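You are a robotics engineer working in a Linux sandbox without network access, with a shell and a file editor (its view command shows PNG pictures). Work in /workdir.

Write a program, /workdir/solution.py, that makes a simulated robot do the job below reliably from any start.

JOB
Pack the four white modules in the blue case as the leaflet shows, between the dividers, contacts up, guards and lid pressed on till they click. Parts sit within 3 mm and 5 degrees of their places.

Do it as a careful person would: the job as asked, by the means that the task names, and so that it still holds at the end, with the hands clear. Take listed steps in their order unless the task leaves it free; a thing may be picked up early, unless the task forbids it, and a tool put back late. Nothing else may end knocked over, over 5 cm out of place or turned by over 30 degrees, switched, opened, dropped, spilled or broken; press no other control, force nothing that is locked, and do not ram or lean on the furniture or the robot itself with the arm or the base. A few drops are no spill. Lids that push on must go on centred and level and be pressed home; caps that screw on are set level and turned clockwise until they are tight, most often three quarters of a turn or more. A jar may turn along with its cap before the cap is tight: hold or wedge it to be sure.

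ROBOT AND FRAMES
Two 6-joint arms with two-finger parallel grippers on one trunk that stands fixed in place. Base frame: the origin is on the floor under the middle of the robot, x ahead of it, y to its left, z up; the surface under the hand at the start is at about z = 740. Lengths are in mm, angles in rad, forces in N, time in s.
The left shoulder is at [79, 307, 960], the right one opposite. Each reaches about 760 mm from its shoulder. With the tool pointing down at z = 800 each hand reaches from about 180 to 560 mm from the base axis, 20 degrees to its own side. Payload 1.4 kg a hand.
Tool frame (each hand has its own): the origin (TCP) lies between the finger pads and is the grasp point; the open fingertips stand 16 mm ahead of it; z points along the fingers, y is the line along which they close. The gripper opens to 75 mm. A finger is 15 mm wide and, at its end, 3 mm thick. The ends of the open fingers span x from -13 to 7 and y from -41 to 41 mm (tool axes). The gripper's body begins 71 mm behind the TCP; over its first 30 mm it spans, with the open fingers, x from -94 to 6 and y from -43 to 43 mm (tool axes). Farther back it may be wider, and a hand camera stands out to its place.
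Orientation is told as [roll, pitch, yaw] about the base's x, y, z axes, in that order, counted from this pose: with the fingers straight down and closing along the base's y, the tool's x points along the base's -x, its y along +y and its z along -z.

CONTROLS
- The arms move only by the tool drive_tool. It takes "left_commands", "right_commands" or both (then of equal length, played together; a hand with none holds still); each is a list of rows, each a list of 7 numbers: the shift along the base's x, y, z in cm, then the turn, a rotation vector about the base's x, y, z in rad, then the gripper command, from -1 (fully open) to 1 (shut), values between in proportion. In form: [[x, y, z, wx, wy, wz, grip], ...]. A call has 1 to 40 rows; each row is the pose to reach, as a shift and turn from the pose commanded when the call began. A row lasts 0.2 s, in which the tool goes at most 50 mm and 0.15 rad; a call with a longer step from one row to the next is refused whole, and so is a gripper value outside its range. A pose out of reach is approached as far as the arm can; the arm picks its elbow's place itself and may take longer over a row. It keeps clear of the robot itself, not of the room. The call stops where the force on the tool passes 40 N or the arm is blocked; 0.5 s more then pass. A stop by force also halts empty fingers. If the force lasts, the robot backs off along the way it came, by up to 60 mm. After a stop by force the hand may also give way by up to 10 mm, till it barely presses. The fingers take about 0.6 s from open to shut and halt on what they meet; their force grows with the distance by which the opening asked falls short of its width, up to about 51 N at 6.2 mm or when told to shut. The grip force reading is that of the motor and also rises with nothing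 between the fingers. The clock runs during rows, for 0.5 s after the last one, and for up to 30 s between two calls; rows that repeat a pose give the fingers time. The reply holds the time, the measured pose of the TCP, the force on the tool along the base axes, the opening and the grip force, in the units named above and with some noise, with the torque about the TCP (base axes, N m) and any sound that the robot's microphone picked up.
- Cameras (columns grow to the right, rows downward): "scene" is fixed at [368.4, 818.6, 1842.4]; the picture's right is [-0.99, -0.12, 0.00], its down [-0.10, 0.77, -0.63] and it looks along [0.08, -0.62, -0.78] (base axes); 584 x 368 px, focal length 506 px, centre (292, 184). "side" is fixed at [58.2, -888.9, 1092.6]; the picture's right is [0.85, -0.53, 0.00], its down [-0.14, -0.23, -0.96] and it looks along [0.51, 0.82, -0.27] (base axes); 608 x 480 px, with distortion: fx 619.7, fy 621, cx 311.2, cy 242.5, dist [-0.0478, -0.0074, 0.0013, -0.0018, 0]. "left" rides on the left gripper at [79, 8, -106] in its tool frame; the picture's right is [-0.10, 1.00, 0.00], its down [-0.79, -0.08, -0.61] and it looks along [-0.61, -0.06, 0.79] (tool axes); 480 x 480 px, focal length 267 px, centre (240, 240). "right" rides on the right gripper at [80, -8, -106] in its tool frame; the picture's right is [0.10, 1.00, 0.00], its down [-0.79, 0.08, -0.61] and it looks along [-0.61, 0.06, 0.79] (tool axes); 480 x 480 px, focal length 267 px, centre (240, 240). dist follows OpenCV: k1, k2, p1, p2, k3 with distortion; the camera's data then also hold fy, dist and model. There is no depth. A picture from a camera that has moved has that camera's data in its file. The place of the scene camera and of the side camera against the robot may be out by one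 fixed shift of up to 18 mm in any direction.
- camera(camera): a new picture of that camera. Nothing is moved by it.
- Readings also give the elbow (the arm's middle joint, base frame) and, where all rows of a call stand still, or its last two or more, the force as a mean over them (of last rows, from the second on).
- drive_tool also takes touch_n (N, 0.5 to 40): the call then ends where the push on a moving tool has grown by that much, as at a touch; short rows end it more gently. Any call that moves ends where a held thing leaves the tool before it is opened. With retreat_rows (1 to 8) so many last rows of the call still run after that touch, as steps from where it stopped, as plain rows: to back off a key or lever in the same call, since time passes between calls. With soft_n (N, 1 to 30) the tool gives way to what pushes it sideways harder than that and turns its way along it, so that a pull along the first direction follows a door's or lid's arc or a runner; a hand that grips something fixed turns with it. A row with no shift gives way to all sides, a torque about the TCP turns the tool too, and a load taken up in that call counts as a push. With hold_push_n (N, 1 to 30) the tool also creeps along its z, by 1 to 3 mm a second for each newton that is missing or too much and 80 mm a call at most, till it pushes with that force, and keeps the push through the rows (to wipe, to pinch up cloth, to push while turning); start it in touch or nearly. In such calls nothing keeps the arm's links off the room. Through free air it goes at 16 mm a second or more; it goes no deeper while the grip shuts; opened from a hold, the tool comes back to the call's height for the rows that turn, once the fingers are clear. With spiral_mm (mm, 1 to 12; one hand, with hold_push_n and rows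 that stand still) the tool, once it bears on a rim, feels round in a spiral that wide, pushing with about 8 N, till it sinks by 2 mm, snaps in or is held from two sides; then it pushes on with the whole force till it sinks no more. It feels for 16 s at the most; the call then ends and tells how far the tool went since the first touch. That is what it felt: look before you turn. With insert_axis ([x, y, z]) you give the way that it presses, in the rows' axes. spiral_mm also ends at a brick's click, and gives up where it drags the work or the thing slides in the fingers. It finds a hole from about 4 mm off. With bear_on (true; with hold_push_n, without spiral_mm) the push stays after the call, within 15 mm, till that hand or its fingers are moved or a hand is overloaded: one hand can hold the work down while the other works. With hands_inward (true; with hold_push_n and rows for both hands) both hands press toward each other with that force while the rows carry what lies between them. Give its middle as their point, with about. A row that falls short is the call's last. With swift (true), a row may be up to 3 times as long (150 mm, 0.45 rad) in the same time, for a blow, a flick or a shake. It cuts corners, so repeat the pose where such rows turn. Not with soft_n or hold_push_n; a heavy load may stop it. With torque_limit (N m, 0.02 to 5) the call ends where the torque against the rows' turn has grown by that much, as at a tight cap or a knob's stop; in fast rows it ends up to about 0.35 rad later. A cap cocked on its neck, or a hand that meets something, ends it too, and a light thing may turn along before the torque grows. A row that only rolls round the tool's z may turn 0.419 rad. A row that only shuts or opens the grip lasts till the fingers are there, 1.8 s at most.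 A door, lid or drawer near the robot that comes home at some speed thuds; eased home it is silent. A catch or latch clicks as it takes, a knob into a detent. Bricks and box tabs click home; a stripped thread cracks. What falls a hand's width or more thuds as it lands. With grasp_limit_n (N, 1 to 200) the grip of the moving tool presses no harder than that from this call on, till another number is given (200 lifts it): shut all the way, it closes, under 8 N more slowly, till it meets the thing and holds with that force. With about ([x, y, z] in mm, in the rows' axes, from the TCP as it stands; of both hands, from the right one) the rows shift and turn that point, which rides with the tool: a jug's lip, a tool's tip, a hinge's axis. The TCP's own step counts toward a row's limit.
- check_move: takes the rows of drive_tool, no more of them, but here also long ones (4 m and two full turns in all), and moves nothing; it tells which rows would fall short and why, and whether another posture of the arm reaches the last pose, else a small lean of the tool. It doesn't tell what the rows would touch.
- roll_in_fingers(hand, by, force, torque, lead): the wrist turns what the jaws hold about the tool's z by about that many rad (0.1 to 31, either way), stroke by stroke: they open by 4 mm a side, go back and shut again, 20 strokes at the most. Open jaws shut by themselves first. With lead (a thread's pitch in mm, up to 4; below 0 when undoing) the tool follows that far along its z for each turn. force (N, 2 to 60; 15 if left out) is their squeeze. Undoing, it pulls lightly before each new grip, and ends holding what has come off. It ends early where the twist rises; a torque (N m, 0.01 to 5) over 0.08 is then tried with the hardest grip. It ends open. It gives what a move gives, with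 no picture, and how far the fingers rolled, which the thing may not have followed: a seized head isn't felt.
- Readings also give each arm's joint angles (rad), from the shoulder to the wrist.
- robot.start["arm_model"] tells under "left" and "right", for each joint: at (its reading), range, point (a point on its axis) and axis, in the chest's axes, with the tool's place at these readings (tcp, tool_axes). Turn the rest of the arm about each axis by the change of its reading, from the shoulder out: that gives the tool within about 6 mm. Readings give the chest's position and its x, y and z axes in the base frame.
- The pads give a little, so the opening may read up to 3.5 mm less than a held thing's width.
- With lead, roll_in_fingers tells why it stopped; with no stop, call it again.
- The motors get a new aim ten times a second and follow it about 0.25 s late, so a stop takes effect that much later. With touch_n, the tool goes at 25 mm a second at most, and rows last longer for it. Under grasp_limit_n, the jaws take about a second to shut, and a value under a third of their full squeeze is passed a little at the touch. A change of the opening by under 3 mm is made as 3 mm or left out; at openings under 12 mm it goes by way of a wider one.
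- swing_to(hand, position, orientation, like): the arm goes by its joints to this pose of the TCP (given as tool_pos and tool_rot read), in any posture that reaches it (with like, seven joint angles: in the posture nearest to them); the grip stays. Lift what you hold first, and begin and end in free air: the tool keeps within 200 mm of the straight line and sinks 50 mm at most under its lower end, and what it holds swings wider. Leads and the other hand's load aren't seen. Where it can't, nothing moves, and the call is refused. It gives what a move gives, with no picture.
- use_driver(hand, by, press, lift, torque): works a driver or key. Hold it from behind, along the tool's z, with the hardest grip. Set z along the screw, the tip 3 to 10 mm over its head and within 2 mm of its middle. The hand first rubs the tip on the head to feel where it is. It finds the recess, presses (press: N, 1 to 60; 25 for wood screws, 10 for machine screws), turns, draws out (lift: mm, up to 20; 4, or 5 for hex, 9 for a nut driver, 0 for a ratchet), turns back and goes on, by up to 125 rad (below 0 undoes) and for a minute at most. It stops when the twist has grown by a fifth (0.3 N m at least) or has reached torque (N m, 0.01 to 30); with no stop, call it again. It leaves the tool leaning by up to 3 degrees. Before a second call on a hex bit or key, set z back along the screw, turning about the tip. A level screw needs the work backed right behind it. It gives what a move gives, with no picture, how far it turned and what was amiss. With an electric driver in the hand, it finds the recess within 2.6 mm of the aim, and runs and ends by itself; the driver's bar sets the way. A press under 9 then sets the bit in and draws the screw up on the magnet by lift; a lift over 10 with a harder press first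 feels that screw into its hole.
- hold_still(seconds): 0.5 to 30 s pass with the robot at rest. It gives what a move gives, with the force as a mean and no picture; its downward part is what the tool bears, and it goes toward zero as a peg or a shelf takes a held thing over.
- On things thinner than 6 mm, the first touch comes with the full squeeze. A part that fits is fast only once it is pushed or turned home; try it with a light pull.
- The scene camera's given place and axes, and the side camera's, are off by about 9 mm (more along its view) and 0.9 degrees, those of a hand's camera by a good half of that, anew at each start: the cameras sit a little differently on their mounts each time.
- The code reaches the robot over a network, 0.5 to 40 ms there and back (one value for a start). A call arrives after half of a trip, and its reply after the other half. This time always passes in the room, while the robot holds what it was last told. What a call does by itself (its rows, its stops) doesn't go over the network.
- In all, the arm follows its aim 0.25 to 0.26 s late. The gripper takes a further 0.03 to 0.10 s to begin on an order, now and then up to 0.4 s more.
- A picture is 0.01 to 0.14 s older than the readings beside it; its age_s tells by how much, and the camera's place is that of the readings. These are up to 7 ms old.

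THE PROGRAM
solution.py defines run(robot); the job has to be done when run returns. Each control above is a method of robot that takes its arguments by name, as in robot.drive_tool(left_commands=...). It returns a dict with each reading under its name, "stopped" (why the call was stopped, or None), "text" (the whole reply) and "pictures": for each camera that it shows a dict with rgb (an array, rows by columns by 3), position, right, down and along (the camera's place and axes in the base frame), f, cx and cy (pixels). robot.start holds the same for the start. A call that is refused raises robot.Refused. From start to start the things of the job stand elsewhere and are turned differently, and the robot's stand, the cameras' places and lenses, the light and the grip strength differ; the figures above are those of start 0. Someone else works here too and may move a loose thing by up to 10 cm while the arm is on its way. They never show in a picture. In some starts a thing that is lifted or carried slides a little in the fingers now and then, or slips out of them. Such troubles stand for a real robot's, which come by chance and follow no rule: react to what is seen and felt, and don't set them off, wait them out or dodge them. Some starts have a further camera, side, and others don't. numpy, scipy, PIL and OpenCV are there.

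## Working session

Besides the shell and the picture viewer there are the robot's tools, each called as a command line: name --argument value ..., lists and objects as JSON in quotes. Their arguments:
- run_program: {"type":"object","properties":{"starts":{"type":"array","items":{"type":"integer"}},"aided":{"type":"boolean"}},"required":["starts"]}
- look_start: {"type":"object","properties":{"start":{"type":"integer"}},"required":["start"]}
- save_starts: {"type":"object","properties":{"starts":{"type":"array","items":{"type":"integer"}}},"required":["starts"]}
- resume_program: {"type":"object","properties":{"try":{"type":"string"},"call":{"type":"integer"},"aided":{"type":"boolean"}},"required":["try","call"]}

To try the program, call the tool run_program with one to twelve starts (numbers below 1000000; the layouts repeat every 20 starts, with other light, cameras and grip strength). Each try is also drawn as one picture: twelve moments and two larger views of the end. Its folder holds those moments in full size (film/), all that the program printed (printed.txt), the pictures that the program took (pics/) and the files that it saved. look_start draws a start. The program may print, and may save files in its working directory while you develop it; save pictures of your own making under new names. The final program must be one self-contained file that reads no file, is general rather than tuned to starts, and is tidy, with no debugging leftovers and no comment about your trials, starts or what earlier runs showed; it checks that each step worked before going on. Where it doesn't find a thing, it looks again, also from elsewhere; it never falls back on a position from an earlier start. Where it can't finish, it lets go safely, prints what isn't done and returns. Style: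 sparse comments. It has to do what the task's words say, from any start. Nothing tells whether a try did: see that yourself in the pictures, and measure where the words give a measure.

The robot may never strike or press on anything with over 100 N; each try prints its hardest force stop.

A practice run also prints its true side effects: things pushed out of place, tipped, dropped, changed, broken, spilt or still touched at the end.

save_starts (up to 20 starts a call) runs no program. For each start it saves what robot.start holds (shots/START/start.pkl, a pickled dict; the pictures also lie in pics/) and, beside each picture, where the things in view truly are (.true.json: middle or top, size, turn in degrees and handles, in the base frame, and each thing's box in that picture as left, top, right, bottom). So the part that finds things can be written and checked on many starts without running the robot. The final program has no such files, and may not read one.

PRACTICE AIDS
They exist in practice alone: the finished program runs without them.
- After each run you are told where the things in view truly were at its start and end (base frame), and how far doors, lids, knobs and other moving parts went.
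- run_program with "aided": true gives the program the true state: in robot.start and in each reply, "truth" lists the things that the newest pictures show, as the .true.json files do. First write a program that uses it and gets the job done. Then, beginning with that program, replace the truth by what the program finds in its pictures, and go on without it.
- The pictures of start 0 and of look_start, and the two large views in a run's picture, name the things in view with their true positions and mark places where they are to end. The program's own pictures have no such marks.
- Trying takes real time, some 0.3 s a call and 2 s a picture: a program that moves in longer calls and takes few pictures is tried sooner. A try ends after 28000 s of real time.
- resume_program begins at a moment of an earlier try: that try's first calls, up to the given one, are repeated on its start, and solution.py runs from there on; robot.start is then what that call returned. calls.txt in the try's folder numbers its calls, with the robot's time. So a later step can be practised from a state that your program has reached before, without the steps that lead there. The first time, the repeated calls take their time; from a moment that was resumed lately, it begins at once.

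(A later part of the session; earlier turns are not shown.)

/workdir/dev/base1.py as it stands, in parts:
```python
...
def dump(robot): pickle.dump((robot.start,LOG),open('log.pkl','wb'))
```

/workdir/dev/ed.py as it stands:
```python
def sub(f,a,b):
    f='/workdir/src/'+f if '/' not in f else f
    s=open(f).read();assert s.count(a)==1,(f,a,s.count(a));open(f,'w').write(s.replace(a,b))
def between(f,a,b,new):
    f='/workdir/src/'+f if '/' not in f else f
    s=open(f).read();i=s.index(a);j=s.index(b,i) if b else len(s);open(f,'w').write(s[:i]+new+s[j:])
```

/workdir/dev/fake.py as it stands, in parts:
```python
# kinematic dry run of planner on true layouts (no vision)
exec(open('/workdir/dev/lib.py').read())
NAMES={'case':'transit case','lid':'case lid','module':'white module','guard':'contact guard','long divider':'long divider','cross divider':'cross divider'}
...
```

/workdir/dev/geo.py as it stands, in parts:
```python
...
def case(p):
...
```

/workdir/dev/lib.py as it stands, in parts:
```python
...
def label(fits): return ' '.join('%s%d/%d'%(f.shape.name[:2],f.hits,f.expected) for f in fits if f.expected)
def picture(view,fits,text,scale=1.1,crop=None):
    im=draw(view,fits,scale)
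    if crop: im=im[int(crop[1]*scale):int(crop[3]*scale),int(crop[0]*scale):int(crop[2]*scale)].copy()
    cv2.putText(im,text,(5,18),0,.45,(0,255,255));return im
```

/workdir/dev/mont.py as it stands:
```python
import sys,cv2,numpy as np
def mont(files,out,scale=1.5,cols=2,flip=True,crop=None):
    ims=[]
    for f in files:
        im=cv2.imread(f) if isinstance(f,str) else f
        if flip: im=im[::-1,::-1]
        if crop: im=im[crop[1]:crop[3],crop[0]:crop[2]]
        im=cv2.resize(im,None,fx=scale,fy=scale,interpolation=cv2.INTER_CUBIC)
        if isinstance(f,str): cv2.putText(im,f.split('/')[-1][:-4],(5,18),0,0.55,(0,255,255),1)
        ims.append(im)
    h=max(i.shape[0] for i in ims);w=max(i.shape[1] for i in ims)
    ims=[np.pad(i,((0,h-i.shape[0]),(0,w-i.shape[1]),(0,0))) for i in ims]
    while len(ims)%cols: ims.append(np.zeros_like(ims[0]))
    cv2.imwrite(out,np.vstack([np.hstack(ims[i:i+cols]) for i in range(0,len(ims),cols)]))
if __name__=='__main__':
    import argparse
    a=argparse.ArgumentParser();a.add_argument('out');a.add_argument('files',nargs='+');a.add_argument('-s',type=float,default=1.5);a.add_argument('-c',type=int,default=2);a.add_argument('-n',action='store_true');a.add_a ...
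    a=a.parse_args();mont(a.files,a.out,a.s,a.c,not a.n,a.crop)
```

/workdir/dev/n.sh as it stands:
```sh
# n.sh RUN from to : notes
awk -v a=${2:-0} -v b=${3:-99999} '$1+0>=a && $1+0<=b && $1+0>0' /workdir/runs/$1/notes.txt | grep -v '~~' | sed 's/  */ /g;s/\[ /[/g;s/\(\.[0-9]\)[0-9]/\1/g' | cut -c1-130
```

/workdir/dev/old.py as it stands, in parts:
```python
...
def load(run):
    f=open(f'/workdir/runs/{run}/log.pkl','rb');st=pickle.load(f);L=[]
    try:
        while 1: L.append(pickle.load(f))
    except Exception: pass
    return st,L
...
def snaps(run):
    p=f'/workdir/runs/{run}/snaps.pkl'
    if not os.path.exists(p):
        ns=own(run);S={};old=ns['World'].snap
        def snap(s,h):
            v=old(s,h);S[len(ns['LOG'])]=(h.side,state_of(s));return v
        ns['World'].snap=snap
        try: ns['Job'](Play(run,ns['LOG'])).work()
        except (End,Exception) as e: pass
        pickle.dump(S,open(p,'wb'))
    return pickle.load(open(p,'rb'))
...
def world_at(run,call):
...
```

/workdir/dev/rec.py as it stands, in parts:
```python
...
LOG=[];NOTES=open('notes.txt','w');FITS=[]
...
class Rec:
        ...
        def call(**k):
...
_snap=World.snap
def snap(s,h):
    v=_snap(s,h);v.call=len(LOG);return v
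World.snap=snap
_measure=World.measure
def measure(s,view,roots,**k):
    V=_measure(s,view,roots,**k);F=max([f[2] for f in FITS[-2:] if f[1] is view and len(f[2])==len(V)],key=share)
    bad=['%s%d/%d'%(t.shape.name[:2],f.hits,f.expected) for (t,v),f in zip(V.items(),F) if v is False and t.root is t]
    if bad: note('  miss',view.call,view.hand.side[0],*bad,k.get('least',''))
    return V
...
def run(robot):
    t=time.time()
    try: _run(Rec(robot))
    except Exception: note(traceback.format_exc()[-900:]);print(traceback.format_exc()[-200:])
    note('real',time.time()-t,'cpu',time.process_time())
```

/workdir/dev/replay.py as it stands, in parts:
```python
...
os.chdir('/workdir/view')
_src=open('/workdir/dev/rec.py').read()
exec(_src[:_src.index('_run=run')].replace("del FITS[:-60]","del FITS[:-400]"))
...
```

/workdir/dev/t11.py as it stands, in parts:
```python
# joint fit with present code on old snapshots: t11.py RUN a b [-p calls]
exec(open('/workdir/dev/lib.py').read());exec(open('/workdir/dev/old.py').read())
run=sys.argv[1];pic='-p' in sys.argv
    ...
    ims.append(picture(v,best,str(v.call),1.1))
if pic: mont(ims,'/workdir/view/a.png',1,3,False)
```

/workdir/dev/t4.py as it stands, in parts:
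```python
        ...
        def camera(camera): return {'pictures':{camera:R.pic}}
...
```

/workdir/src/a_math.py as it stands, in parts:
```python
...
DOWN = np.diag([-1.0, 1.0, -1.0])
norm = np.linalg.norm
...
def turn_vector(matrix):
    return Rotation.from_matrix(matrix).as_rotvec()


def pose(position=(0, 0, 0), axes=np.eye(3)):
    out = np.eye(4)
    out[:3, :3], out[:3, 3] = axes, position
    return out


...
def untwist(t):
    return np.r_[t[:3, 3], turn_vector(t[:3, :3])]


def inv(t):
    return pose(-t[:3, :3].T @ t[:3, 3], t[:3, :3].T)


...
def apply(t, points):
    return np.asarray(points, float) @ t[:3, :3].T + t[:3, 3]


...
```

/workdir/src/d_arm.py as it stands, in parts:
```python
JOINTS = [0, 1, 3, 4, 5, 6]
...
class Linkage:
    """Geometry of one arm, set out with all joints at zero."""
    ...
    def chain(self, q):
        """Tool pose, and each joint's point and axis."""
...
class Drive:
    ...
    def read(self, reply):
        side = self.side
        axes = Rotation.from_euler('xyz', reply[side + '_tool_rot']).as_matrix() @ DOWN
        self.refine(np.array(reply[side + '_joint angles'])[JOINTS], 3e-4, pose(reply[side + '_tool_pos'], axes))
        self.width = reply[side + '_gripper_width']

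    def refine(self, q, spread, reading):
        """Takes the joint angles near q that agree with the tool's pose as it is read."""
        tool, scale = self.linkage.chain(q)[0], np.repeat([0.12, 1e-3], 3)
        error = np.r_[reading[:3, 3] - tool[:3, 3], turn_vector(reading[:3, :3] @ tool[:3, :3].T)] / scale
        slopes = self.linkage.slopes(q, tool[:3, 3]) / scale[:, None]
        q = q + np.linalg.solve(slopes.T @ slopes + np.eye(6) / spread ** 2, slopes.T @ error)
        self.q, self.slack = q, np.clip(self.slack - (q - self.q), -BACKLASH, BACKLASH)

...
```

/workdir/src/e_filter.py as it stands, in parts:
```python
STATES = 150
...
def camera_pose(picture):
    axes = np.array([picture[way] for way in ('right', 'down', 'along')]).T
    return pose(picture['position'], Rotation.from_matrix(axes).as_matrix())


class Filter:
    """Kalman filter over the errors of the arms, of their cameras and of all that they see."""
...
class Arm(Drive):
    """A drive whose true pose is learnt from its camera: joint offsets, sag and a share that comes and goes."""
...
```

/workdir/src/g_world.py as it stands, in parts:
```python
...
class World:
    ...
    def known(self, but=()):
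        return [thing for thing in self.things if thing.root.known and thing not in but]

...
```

run_program --starts '[20,25,31,34]' --aided true

```text
start 20: the program ran to its end; ended at 247 s after 158 calls; force stops 0; side effects: none; picture: runs/018_start20/film.png
truly, at the start (base frame, mm): transit case middle [572.0, -127.0, 764.0], turned -23.0 degrees; long divider middle [595.0, 180.0, 771.0], turned -90.0 degrees; long divider middle [640.0, 180.0, 771.0], turned -90.0 degrees; cross divider middle [550.0, 180.0, 771.0], turned -90.0 degrees; white module middle [418.0, -283.0, 772.0], turned 10.0 degrees; white module middle [461.0, -351.0, 772.0], turned -2.0 degrees; white module middle [453.0, -411.0, 772.0], turned -12.0 degrees; white module middle [453.0, -525.0, 772.0], turned 14.0 degrees; contact guard middle [510.0, 27.0, 746.0], turned 35.0 degrees; contact guard middle [407.0, 44.0, 746.0], turned 127.0 degrees; contact guard middle [370.0, 199.0, 746.0], turned -29.0 degrees; contact guard middle [401.0, 320.0, 746.0], turned 12.0 degrees; case lid middle [612.0, -422.0, 773.0], turned -97.0 degrees
truly, at the end (base frame, mm): transit case middle [579.0, -130.0, 764.0], turned -23.0 degrees; long divider middle [595.0, 180.0, 771.0], turned -90.0 degrees; long divider middle [640.0, 180.0, 771.0], turned -90.0 degrees; cross divider middle [550.0, 180.0, 771.0], turned -90.0 degrees; white module middle [418.0, -283.0, 772.0], turned 10.0 degrees; white module middle [461.0, -351.0, 772.0], turned -2.0 degrees; white module middle [453.0, -411.0, 772.0], turned -12.0 degrees; white module middle [453.0, -525.0, 772.0], turned 14.0 degrees; contact guard middle [480.0, 458.0, 746.0], turned -159.0 degrees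; contact guard middle [359.0, 433.0, 746.0], turned -156.0 degrees; contact guard middle [370.0, 199.0, 746.0], turned -29.0 degrees; contact guard middle [401.0, 320.0, 746.0], turned 12.0 degrees; case lid middle [612.0, -422.0, 773.0], turned -97.0 degrees; leaflet middle [866.0, -159.0, 873.0], turned -102.0 degrees
(plan)
    ~~~~~~~~~^^^^^^
  File "solution.py", line 1281, in pick
    raise Mishap(f'the {thing.shape.name} did not come with the fingers')
<run_path>.Mishap: the case did not come with the fingers

start 25: the program ran to its end; ended at 1516 s after 1078 calls; force stops 0; side effects: none; picture: runs/018_start25/film.png
truly, at the start (base frame, mm): transit case middle [573.0, -143.0, 764.0], turned 50.0 degrees; long divider middle [595.0, 130.0, 771.0], turned -90.0 degrees; long divider middle [640.0, 130.0, 771.0], turned -90.0 degrees; cross divider middle [550.0, 130.0, 771.0], turned -90.0 degrees; white module middle [392.0, -251.0, 772.0], turned 9.0 degrees; white module middle [441.0, -363.0, 772.0], turned -22.0 degrees; white module middle [465.0, -458.0, 772.0], turned 17.0 degrees; white module middle [494.0, -569.0, 772.0], turned 11.0 degrees; contact guard middle [361.0, -108.0, 746.0], turned -1.0 degrees; contact guard middle [536.0, 31.0, 746.0], turned -8.0 degrees; contact guard middle [363.0, 141.0, 746.0], turned 21.0 degrees; contact guard middle [445.0, 167.0, 746.0], turned -46.0 degrees; case lid middle [604.0, -395.0, 773.0], turned -91.0 degrees
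truly, at the end (base frame, mm): transit case middle [385.0, -57.0, 764.0], turned 90.0 degrees; long divider middle [370.0, -57.0, 767.0], turned 90.0 degrees; long divider middle [399.0, -57.0, 767.0], turned -90.0 degrees; cross divider middle [385.0, -57.0, 767.0], turned -180.0 degrees; white module middle [350.0, -7.0, 776.0], turned 90.0 degrees; white module middle [416.0, -6.0, 776.0], turned 90.0 degrees; white module middle [351.0, -106.0, 776.0], turned 90.0 degrees; white module middle [417.0, -106.0, 776.0], turned 90.0 degrees; contact guard middle [350.0, -7.0, 805.0], turned -90.0 degrees; contact guard middle [356.0, 271.0, 746.0], turned -6.0 degrees; contact guard middle [416.0, -6.0, 805.0], turned -90.0 degrees; contact guard middle [351.0, -106.0, 805.0], turned -90.0 degrees; case lid middle [604.0, -395.0, 773.0], turned -91.0 degrees
n attempt
    return step(*details)
  File "solution.py", line 1459, in pack
    raise Mishap(f'no hand can take a {shape.name} to its place')
<run_path>.Mishap: no hand can take a guard to its place

start 31: the program ran to its end; ended at 1146 s after 709 calls; force stops 0; side effects: wp guard0 on the floor; wp guard1 on the floor; picture: runs/018_start31/film.png
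truly, at the start (base frame, mm): transit case middle [465.0, -310.0, 764.0], turned -88.0 degrees; long divider middle [495.0, -20.0, 771.0], turned -90.0 degrees; long divider middle [540.0, -20.0, 771.0], turned -90.0 degrees; cross divider middle [450.0, -20.0, 771.0], turned -90.0 degrees; white module middle [271.0, -339.0, 772.0], turned 32.0 degrees; white module middle [435.0, -534.0, 772.0], turned 10.0 degrees; white module middle [294.0, -576.0, 772.0], turned 7.0 degrees; white module middle [328.0, -657.0, 772.0], turned -13.0 degrees; contact guard middle [341.0, -176.0, 746.0], turned -3.0 degrees; contact guard middle [318.0, -105.0, 746.0], turned 19.0 degrees; contact guard middle [303.0, 21.0, 746.0], turned -8.0 degrees; contact guard middle [304.0, 98.0, 746.0], turned -20.0 degrees; case lid middle [615.0, -581.0, 773.0], turned -111.0 degrees
truly, at the end (base frame, mm): transit case middle [342.0, -29.0, 764.0], turned -90.0 degrees; long divider middle [357.0, -30.0, 767.0], turned -90.0 degrees; long divider middle [328.0, -30.0, 767.0], turned 90.0 degrees; cross divider middle [342.0, -31.0, 767.0], turned -180.0 degrees; white module middle [374.0, -80.0, 776.0], turned 90.0 degrees; white module middle [310.0, 21.0, 776.0], turned 90.0 degrees; white module middle [308.0, -80.0, 776.0], turned 90.0 degrees; white module middle [376.0, 21.0, 776.0], turned 89.0 degrees; contact guard middle [248.0, 492.0, 6.0], turned 51.0 degrees; contact guard middle [344.0, 360.0, 6.0], turned -29.0 degrees; contact guard middle [308.0, -80.0, 805.0], turned -90.0 degrees; contact guard middle [374.0, -80.0, 805.0], turned -90.0 degrees; case lid middle [615.0, -581.0, 773.0], turned -111.0 degrees
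 regain
    self.survey()
    ~~~~~~~~~~~^^
  File "solution.py", line 1240, in survey
    raise Mishap(f'a {self.missing()[0].shape.name} cannot be found')
<run_path>.Mishap: a guard cannot be found

start 34: the program ran to its end; ended at 1184 s after 774 calls; force stops 0; side effects: none; picture: runs/018_start34/film.png
truly, at the start (base frame, mm): transit case middle [560.0, -101.0, 764.0], turned -86.0 degrees; long divider middle [595.0, 180.0, 771.0], turned -90.0 degrees; long divider middle [640.0, 180.0, 771.0], turned -90.0 degrees; cross divider middle [550.0, 180.0, 771.0], turned -90.0 degrees; white module middle [383.0, -234.0, 772.0], turned 0.0 degrees; white module middle [478.0, -304.0, 772.0], turned -23.0 degrees; white module middle [381.0, -419.0, 772.0], turned 3.0 degrees; white module middle [410.0, -506.0, 772.0], turned 2.0 degrees; contact guard middle [400.0, -11.0, 746.0], turned 9.0 degrees; contact guard middle [543.0, 65.0, 746.0], turned 4.0 degrees; contact guard middle [379.0, 114.0, 746.0], turned -26.0 degrees; contact guard middle [426.0, 238.0, 746.0], turned -176.0 degrees; case lid middle [633.0, -367.0, 773.0], turned -107.0 degrees
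truly, at the end (base frame, mm): transit case middle [372.0, -49.0, 764.0], turned -99.0 degrees; long divider middle [385.0, -52.0, 767.0], turned 82.0 degrees; long divider middle [357.0, -47.0, 767.0], turned 82.0 degrees; cross divider middle [372.0, -49.0, 767.0], turned -9.0 degrees; white module middle [395.0, -104.0, 776.0], turned 81.0 degrees; white module middle [331.0, -93.0, 776.0], turned 82.0 degrees; white module middle [410.0, -4.0, 776.0], turned 82.0 degrees; white module middle [345.0, 5.0, 776.0], turned 81.0 degrees; contact guard middle [331.0, -93.0, 805.0], turned -99.0 degrees; contact guard middle [345.0, 5.0, 805.0], turned -98.0 degrees; contact guard middle [395.0, -104.0, 805.0], turned -98.0 degrees; contact guard middle [410.0, -4.0, 805.0], turned 82.0 degrees; case lid middle [372.0, -49.0, 812.0], turned -99.0 degrees
```

```bash
cd /workdir && for r in 20 25 31 34; do echo == $r; bash dev/n.sh 018_start$r | grep -E "MISHAP|STOPPED|TEXT [^h]|DROPPED|miss|in False|seated (False|None)|real|width" | cut -c1-110 | awk '{k=$0; sub(/^[0-9]+ /,"",k); if(k!=p) print; p=k}' | head -42; done
```

```text
== 20
14 miss 14 l mo47/77 0.7
80 width 11.5
83 MISHAP the case did not come with the fingers
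97 width 11.8
100 MISHAP the case did not come with the fingers
110 width 11.5
113 MISHAP the case did not come with the fingers
127 width 11.5
130 MISHAP the case did not come with the fingers
141 width 11.8
144 MISHAP the case did not come with the fingers
155 width 11.8
158 MISHAP the case did not come with the fingers
158 real 254.9 cpu 29.8
== 25
16 miss 16 r mo94/129 0.7
79 miss 79 r ca134/270 
81 MISHAP the case is not where it was
670 MISHAP no hand can take a guard to its place
1078 real 1858.1 cpu 196.3
== 31
112 miss 112 l gu6/52 
137 miss 137 l gu23/59 
541 miss 541 l gu3/83 
543 miss 543 l gu4/58 
600 miss 600 l gu22/48 
602 miss 602 l gu21/43 
643 miss 643 l gu6/53 gu0/55 
645 miss 645 l gu24/58 
645 MISHAP the guard is not where it was
709 MISHAP a guard cannot be found
709 real 1436.0 cpu 186.6
== 34
131 in False [3.6 1.3 37.8 -12.3 -74.4 4.4]
207 in False [0.4 0.6 44.3 5.1 -4.4 0.5]
487 miss 486 l ca28/30 
703 in False [2.3 -1.1 35.1 -8.5 -9.5 5.4]
712 in False [0.5 -1.3 34.4 -5.7 -2.5 1.5]
722 in False [1.8 -1.4 35.0 -5.1 -10.3 0.2]
774 real 1638.3 cpu 209.5
```

```bash
cd /workdir && bash dev/n.sh 018_start34 640 774 | cut -c1-100; bash dev/n.sh 018_start25 666 720 | grep -E "ASIDE|PACK|MISHAP|SLIDE"; bash dev/n.sh 018_start20 1 84 | grep -E "ASIDE|PACK|MISHAP|SLIDE|pick"
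cat > dev/sh.py <<'E'
# sh.py RUN call [call..] [-s scale] [-c x0 y0 x1 y1] [-n]: fits of the run's own code (or -n: present code) at these pictures
exec(open('/workdir/dev/lib.py').read());exec(open('/workdir/dev/old.py').read())
a=sys.argv[2:];sc=1.1;crop=None
if '-s' in a: i=a.index('-s');sc=float(a[i+1]);del a[i:i+2]
if '-c' in a: i=a.index('-c');crop=list(map(int,a[i+1:i+5]));del a[i:i+5]
ims=[]
for c in a:
    run=sys.argv[1]
    if ':' in c: run,c=c.split(':')
    J,v=world_at(run,int(c));J.case.known=J.case.sightings>0;F=[];_f=J.fit
    J.fit=lambda *x:(F.append(_f(*x)),F[-1])[1]
    roots=[t for t in J.known() if t.root is t and norm(t.pose[:3,3]-v.camera[:3,3])<420]
    if roots: J.measure(v,roots)
    best=max(F,key=share) if F else []
    print(v.call,v.hand.side,label(best));ims.append(picture(v,best,str(v.call),sc,crop))
mont(ims,'/workdir/view/a.png',1,min(len(ims),3 if sc<=1.2 or crop else 2),False)
E
python3 - <<'E'
exec(open('/workdir/dev/ed.py').read())
sub('/workdir/dev/rec.py',"    v=_snap(s,h);v.call=len(LOG);return v\n","""    v=_snap(s,h);v.call=len(LOG);T=s.things;ref=lambda p:None if p is None else T.index(p) if p in T else p.side
    if SNAPS: pickle.dump((v.call,h.side,dict(doubt=s.filter.doubt[:s.filter.used,:s.filter.used].astype('f8'),front=s.front,things=[(ref(t.parent),t.local,t.known,t.sightings) for t in T],
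        hands=[{**{k:getattr(h,k) for k in('q','errors','slack','width','seen_at')},'cam':h.camera.local,'held':ref(h.held)} for h in s.hands])),SNAPS[0]);SNAPS[0].flush()
    return v
""")
sub('/workdir/dev/rec.py',"LOG=[];","LOG=[];SNAPS=[];")
sub('/workdir/dev/rec.py',"    t=time.time()\n","    t=time.time();SNAPS.append(open('states.pkl','wb'))\n")
sub('/workdir/dev/old.py',"    if not os.path.exists(p):\n","""    if os.path.exists(p.replace('snaps','states')):
        f=open(p.replace('snaps','states'),'rb');S={}
        try:
            while 1: c,side,s=pickle.load(f);d=np.zeros((STATES,STATES));n=len(s['doubt']);d[:n,:n]=s['doubt'];s['doubt']=d;S[c]=(side,s)
        except EOFError: return S
    if not os.path.exists(p):
""")
E
python3 dev/sh.py 018_start20 73 75 88
```

```text
643 down [0.1 0.6 1. 5.6 5.0 -1.0]
644 push 5 [0.3 0.9 1.2 7.1 4.0 -1.0] [1.7 -1.1 11.5]
645 push 10 [0.1 1.0 1.2 7.6 5.1 -0.8] [-1.3 0.9 12.7]
646 TEXT heard: snap
646 push 15 [-0.7 -0.0 -0.3 6.0 6.3 -0.8] [1.1 -0.5 18.7]
648 pushed 1 [0.1 0.0 1.2 6.2 6.2 1.9]
653 seated True [-0.2 -0.2 1.3 -3.0 3.7 0.7]
653 RAKE [[624.7 -372.9 1.2] [560.4 -364.9 1.2] [496.0 -356.9 1.2]] [-0.4 -0.4 -1.5]
665 PACK lid right [503.8 -359.7 740.0] [0. 0. 0.]
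673 pick error [0.3 0.1 -0.2 -0. -0. 0. ]
678 watch [0.6 -0.3 2.2 0.5 1.2 -0.3]
681 hover [2.1 3.4 45.5 12.8 9.5 10.7]
687 near [4. -2.5 43.7 -20.6 -25. 4.4 ]
697 aligned [3.7 -2.3 43.5 -20.1 -24.3 4.4 ]
703 in False [2.3 -1.1 35.1 -8.5 -9.5 5.4]
706 near [1.8 -0.0 36.4 -6.9 -6.2 5.1]
708 aligned [1.1 -0.8 36.8 -11.4 -3.8 4.0]
712 in False [0.5 -1.3 34.4 -5.7 -2.5 1.5]
718 near [2.1 -1.3 39.8 -10.5 -14.7 0.5]
718 aligned [2.1 -1.3 39.8 -10.5 -14.7 0.5]
722 in False [1.8 -1.4 35.0 -5.1 -10.3 0.2]
726 near [0.3 -0.1 36.6 -4.2 -5.8 1.4]
734 aligned [1.4 -0.9 36.2 -7.2 -9.6 1.4]
738 in True [0.8 -0.2 27.1 5.9 -0.7 -0.3]
742 near [2.3 -0.1 17.2 -6.4 -16.5 -1.3]
752 aligned [2.7 -0.5 16.8 -7.8 -18.0 -1.3]
757 in True [0.6 1.0 3.0 3.3 0.5 1.5 ]
761 down [1.6 0.3 0.4 0.3 -3.5 1.5]
762 push 5 [1.7 0.1 0.8 -0.2 -4.2 1.5] [-0.5 0.0 8.8]
763 push 10 [1.7 0.4 0.4 0.9 -4.1 1.5] [1.3 1.4 12.9]
764 push 15 [1.4 0.7 -0.2 1.5 -3.4 1.5] [2.3 2.5 18.2]
765 TEXT heard: snap
765 push 20 [1.4 1.2 -1.9 3.7 -3.6 1.5] [-0.2 1.1 21.1]
767 pushed 1 [-0.2 -0.3 -0.4 2.1 -2.9 2.0]
772 seated True [0.2 -0.0 0.6 2.9 -2.4 0.3]
774 real 1638.3 cpu 209.5
670 MISHAP no hand can take a guard to its place
670 ASIDE guard left [356.8 271.0] [359. 270.] [0. 0. 0.]
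691 ASIDE guard left [357.1 271.1] [359. 270.] [0. 0. 0.]
709 ASIDE guard left [358.5 270.7] [359. 270.] [0. 0. 0.]
20 SLIDE right [[561.2 -133.1 -0.4] [471.1 -71.5 -1. ] [381. -10. -1.5]] [guard guard]
20 ASIDE guard left [398.3 40.4 ] [365. 430.] [0. 0. 0.]
27 pick error [0.4 0.5 0.5 0. 0. -0. ]
42 SLIDE right [[562.8 -137.3 -0.4] [471.9 -73.6 -1. ] [381. -10. -1.5]] [guard]
42 ASIDE guard left [503.8 18.9] [485. 450.] [0.2 -0. 3.1]
54 pick error [-0.8 -1.8 1.8 0.0 0.0 0.0]
68 SLIDE right [[562.0 -137.3 -0.4] [471.5 -73.6 -1. ] [381. -10. -1.5]] []
77 pick error [1.3 0.4 2.3 -0.0 0.0 0. ]
83 MISHAP the case did not come with the fingers
83 SLIDE right [[560.1 -139.1 -0.4] [470.5 -74.5 -1. ] [381. -10. -1.5]] []
72 right ca251/254
72 right ca251/254
87 right ca248/251
```

View /workdir/view/a.png

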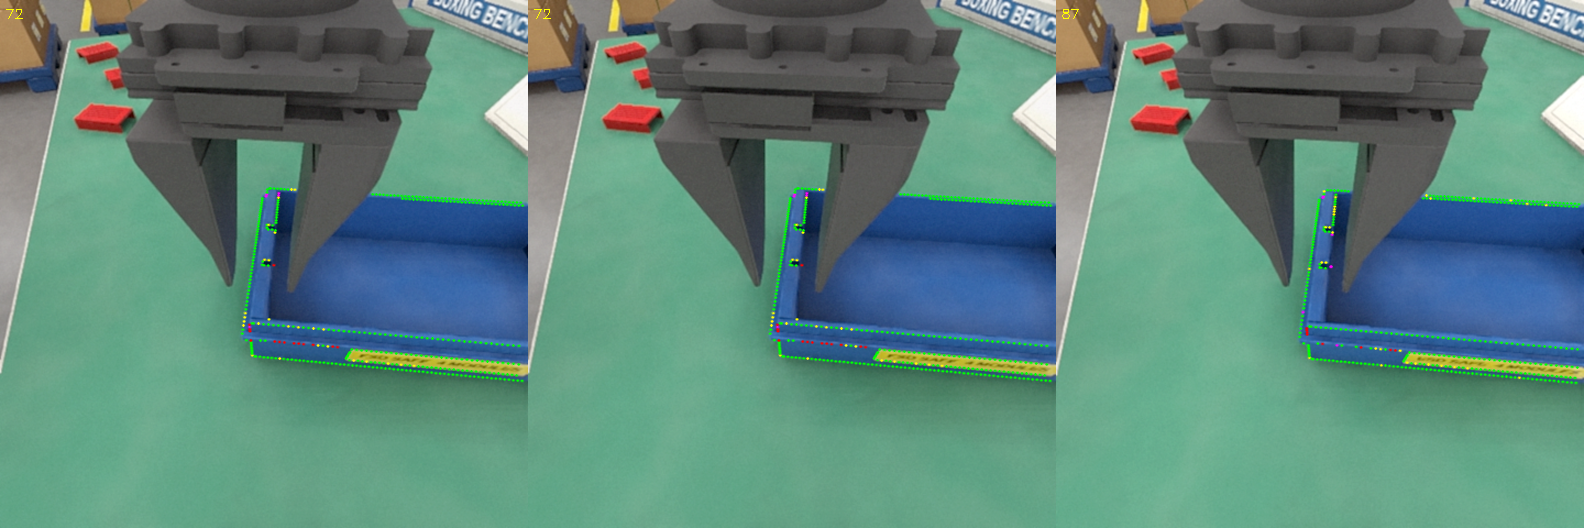

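```bash
cd /workdir && cat > dev/jl.py <<'E'
# jl.py RUN a b : joint log from the raw record (no replay)
exec(open('/workdir/dev/lib.py').read());exec(open('/workdir/dev/old.py').read())
st,L=load(sys.argv[1]);a,b=int(sys.argv[2]),int(sys.argv[3])
class R: start=st
F=Filter();H={s:Arm(R,s,F) for s in('left','right')};f=lambda v:' '.join('%4.0f'%x for x in v)
for c,(n,k,e) in enumerate(L[:b],1):
    if n=='camera':
        h=H[k['camera']];q=h.q;t=h.pose;h.refine(q,3e-3,camera_pose(e['pictures'][h.side])@inv(h.mount));w='pic'
        if abs(h.q-q).max()<.002: continue
    else:
        h=H[k.get('hand') or list(k)[0].split('_')[0]];q=h.q;t=h.pose;w=str(len(list(k.values())[0]))
        for x in H.values(): x.read(e)
    if c>=a: print(c,h.side[0],w.ljust(3),'dq',f((h.q-q)*1e3),'| d',h.pose[:3,3]-t[:3,3],*(['F',np.array(e[h.side+'_force']).round(),h.width] if n!='camera' else []))
print('q',h.q.round(2))
E
python3 dev/jl.py 018_start34 704 738
```

```text
704 r 4   dq    0   -4   -3    8   -1    3 | d [-0.6 -0.5  2. ] F [ 2.  2. -4.] 15.6
706 l pic dq    2   -5    1    4    0    4 | d [-0.5  0.3  0.6]
707 r 3   dq    0   -2    2   -3    5    3 | d [-0.  -0.2  0.2] F [ 1.  1. -1.] 15.6
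708 r 3   dq   -0   -0   -0    2    4   -0 | d [ 0.5 -0.5  0.1] F [ 0.  0. -3.] 15.6
709 r 3   dq   -0    7    1   -5   -2    0 | d [ 0.1  0.1 -2.6] F [-2. -0.  1.] 15.6
710 r 3   dq    0    1   -2    4   -0   -0 | d [-0.2 -0.2 -0.3] F [-3. -2.  2.] 15.6
712 l pic dq    1   -5    1    3   -0    3 | d [-0.5  0.3  0.7]
713 r 4   dq   -1   -4    1    2  -16    1 | d [-1.7  1.6  0.9] F [ 3.  3. -2.] 15.6
714 r 3   dq   -2  -14    2   -2   -1   -0 | d [0.3 0.5 4.8] F [-1. -0. -3.] 15.6
715 r 3   dq    2    1   -0    0   10   -0 | d [ 0.7 -0.8  0. ] F [ 0. -0. -3.] 15.6
716 r 3   dq   -1   -1    1   -1    5    0 | d [ 0.5 -0.7 -0.1] F [ 1.  2. -2.] 15.6
718 l pic dq    2   -5    1    4    0    3 | d [-0.7  0.4  0.6]
719 r 3   dq   -2   10    3   -7   -3    0 | d [ 0.2  0.1 -4.3] F [-0.  0.  2.] 15.6
720 r 3   dq    0    2    0    0    2    0 | d [-0.1 -0.1 -0.6] F [-2. -3.  2.] 15.6
722 l pic dq    2   -5    1    4    0    3 | d [-0.5  0.4  0.8]
723 r 4   dq   -1   -3   -2    4    2    1 | d [0.1 0.1 1.4] F [ 3.  4. -3.] 15.6
724 r 3   dq    1   -1    2    5   -1   -0 | d [-1.  -0.9  0.3] F [ 0. -0. -3.] 15.6
726 l pic dq    1   -6    2    4   -0    2 | d [-0.6  0.3  0.8]
727 r 3   dq   -2   -0    0   -8    0    1 | d [ 1.1  1.  -0.1] F [ 1.  1. -3.] 15.6
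728 r 3   dq    0    0   -0    1   -2    0 | d [0. 0. 0.] F [-1.  0. -2.] 15.6
729 r 3   dq    1   -0    0   -1    0    0 | d [-0. -0. -0.] F [ 0.  0. -3.] 15.6
730 r 3   dq    0    0    0    0    0    0 | d [0. 0. 0.] F [ 1.  1. -2.] 15.6
731 r 3   dq    1    0    0    0   -0    0 | d [-0.  -0.  -0.1] F [-0. -0. -3.] 15.6
732 r 3   dq   -0    0   -0   -0    0    0 | d [0. 0. 0.] F [ 0.  0. -3.] 15.6
733 r 3   dq   -0   -0   -0    1   -0   -0 | d [0. 0. 0.] F [-0. -0. -2.] 15.6
734 r 3   dq    0   -0    1   -1    0   -0 | d [-0.3 -0.2 -0.2] F [ 1.  1. -2.] 15.6
735 r 3   dq   -2   19    0   -2   -4    0 | d [-1.2 -0.4 -7.1] F [-0. -1. -1.] 15.6
736 r 3   dq    1    3    1   -5    0    0 | d [ 0.4  0.4 -1.7] F [-2. -1. -2.] 15.6
738 l pic dq    1   -6    2    4   -1    2 | d [-0.7  0.4  0.7]
q [ 0.6 -0.3  2.3  0.5  1.3 -0.4]
```

```bash
cd /workdir && python3 - <<'E'
exec(open('/workdir/dev/lib.py').read());exec(open('/workdir/dev/old.py').read())
st,L=load('018_start34')
rd=lambda e,s:pose(e[s+'_tool_pos'],Rotation.from_euler('xyz',e[s+'_tool_rot']).as_matrix()@DOWN)
np.set_printoptions(precision=2)
for s in('left','right'):
    lk=Linkage(st,s);D=[];E=[];last=st;idle=9
    for n,k,e in L:
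        if n=='camera':
            if k['camera']==s and idle>1: D.append(untwist(inv(inv(rd(st,s))@camera_pose(st['pictures'][s]))@inv(rd(last,s))@camera_pose(e['pictures'][s]))*[1,1,1,1e3,1e3,1e3])
        else:
            last=e;idle=0 if s+'_commands' in k else idle+1
            E.append(untwist(inv(lk.chain(np.array(e[s+'_joint angles'])[JOINTS])[0])@rd(e,s))*[1,1,1,1e3,1e3,1e3])
    print(s,len(D),'pic-read',np.mean(D,0),np.std(D,0),'\n   read-FK',np.mean(E,0),np.std(E,0))
print(st['pictures']['left']['position'],st['pictures']['left']['right'])
E
```

```text
left 28 pic-read [-1.1   0.78 -0.76  0.31  0.99 -0.58] [0.42 0.24 0.15 0.59 0.71 0.47] 
   read-FK [ 0.01  0.   -0.   -0.04 -0.04 -0.07] [0.32 0.28 0.28 0.99 1.08 1.  ]
right 39 pic-read [ 0.1  -0.36 -0.11  0.49 -0.77 -0.47] [0.17 0.17 0.15 0.73 0.86 0.5 ] 
   read-FK [-0.02  0.03  0.01 -0.14  0.06  0.06] [0.28 0.24 0.24 1.17 1.02 0.94]
[ 212.7  420.5 1069.9] [0.09 1.   0.  ]
```

```bash
cd /workdir && python3 - <<'E'
exec(open('/workdir/dev/lib.py').read());exec(open('/workdir/dev/old.py').read())
rd=lambda e,s:pose(e[s+'_tool_pos'],Rotation.from_euler('xyz',e[s+'_tool_rot']).as_matrix()@DOWN)
np.set_printoptions(precision=2)
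for r in('018_start34','018_start25','018_start31'):
  st,L=load(r)
  for s in('left','right'):
    D=[];last=st;idle=9
    for n,k,e in L:
        if n=='camera':
            if k['camera']==s: D.append(np.r_[untwist(inv(rd(last,s))@camera_pose(e['pictures'][s]))*[1,1,1,1e3,1e3,1e3],idle])
        else: last=e;idle=0 if s+'_commands' in k else idle+1
    D=np.array(D);m=D[:,6]>1
    print(r,s,'start',untwist(inv(rd(st,s))@camera_pose(st['pictures'][s]))*[1,1,1,1e3,1e3,1e3],'idle',D[m,:6].mean(0),D[m,:3].std(0),'moved',np.median(D[~m,:3],0))
print(list(st['pictures']['left']['right']))
E
```

```text
018_start34 left start [  80.84    8.71 -105.82 -495.71 -548.94 1601.78] idle [  80.8     7.6  -106.9  -496.06 -548.04 1600.97] [0.24 0.42 0.12] moved [  80.36    6.76 -105.97]
018_start34 right start [  79.37   -7.88 -105.95 -533.9  -483.3  1415.9 ] idle [  79.74   -7.81 -105.81 -532.83 -483.65 1415.78] [0.14 0.17 0.18] moved [  79.34   -7.87 -105.91]
018_start25 left start [  78.04    7.55 -105.95 -495.57 -548.98 1599.63] idle [  80.09    8.76 -105.66 -499.4  -545.93 1601.42] [0.18 0.11 0.15] moved [  78.21    7.91 -105.9 ]
018_start25 right start [  79.28   -7.88 -106.23 -533.5  -484.84 1413.92] idle [  79.91   -7.68 -106.06 -533.47 -482.56 1413.17] [0.18 0.17 0.17] moved [  79.66   -7.85 -105.96]
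018_start31 left start [  81.2     8.16 -106.08 -496.67 -545.29 1602.12] idle [  80.22    6.32 -106.45 -494.97 -546.46 1601.88] [0.19 0.18 0.33] moved [  80.96    7.87 -105.97]
018_start31 right start [  79.27   -7.6  -106.17 -532.91 -482.99 1416.68] idle [  79.57   -7.74 -105.75 -534.5  -484.7  1416.5 ] [0.17 0.3  0.12] moved [  79.32   -7.73 -105.87]
[np.float64(0.1132), np.float64(0.9936), np.float64(-0.0027)]
```

```bash
cd /workdir && python3 - <<'E'
exec(open('/workdir/dev/lib.py').read());exec(open('/workdir/dev/old.py').read())
rd=lambda e,s:pose(e[s+'_tool_pos'],Rotation.from_euler('xyz',e[s+'_tool_rot']).as_matrix()@DOWN)
np.set_printoptions(precision=2)
for r in('018_start34','018_start25','018_start31'):
  st,L=load(r)
  for s in('left','right'):
    D=[];last=st;idle=9;m0=np.array([79.3,7.8 if s=='left' else -7.8,-106])
    off=lambda e,p:np.r_[np.array(p['position'])-apply(rd(e,s),m0),1e3*turn_vector(camera_pose(p)[:3,:3]@(rd(e,s)@inv(rd(st,s))@camera_pose(st['pictures'][s]))[:3,:3].T)]
    for n,k,e in L:
        if n=='camera':
            if k['camera']==s: D.append(np.r_[off(last,e['pictures'][s]),idle])
        else: last=e;idle=0 if s+'_commands' in k else idle+1
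    D=np.array(D);m=D[:,6]>1
    print(r[-2:],s[0],'start',off(st,st['pictures'][s])[:3],'idle',D[m,:6].mean(0),D[m,:3].std(0),'moved',np.median(D[~m,:6],0),D[~m,:3].std(0))
E
```

```text
34 l start [-1.56  0.89 -0.14] idle [-1.24  1.26 -0.36  0.15  0.67  0.97] [0.24 0.15 0.18] moved [-1.21  1.11 -0.17  0.1   0.13  0.43] [0.21 0.2  0.19]
34 r start [-0.07 -0.08 -0.05] idle [-0.09 -0.11 -0.45 -0.79 -0.14 -0.74] [0.18 0.12 0.18] moved [ 0.09  0.05 -0.14 -0.8  -0.05 -0.1 ] [0.2  0.22 0.19]
25 l start [ 1.27 -0.23 -0.08] idle [ 1.17  0.41 -0.37 -1.38 -3.55  2.67] [0.1  0.18 0.16] moved [ 1.19  0.05 -0.12 -0.04 -1.15  0.35] [0.19 0.18 0.17]
25 r start [ 0.02 -0.09  0.22] idle [-0.22 -0.44 -0.39 -1.76  0.49  1.29] [0.15 0.18 0.17] moved [-0.13 -0.36 -0.07 -1.92 -0.13  0.64] [0.19 0.23 0.17]
31 l start [-1.89  0.39  0.06] idle [-1.68  0.55 -0.37  0.22  1.1  -1.42] [0.2  0.17 0.28] moved [-1.72  0.26 -0.23  0.19 -0.13 -0.64] [0.2  0.23 0.15]
31 r start [0.03 0.2  0.17] idle [-0.2   0.08 -0.39  1.89 -0.84 -0.73] [0.2  0.08 0.17] moved [-0.08  0.15 -0.14  1.78  0.08  0.65] [0.2  0.18 0.16]
```

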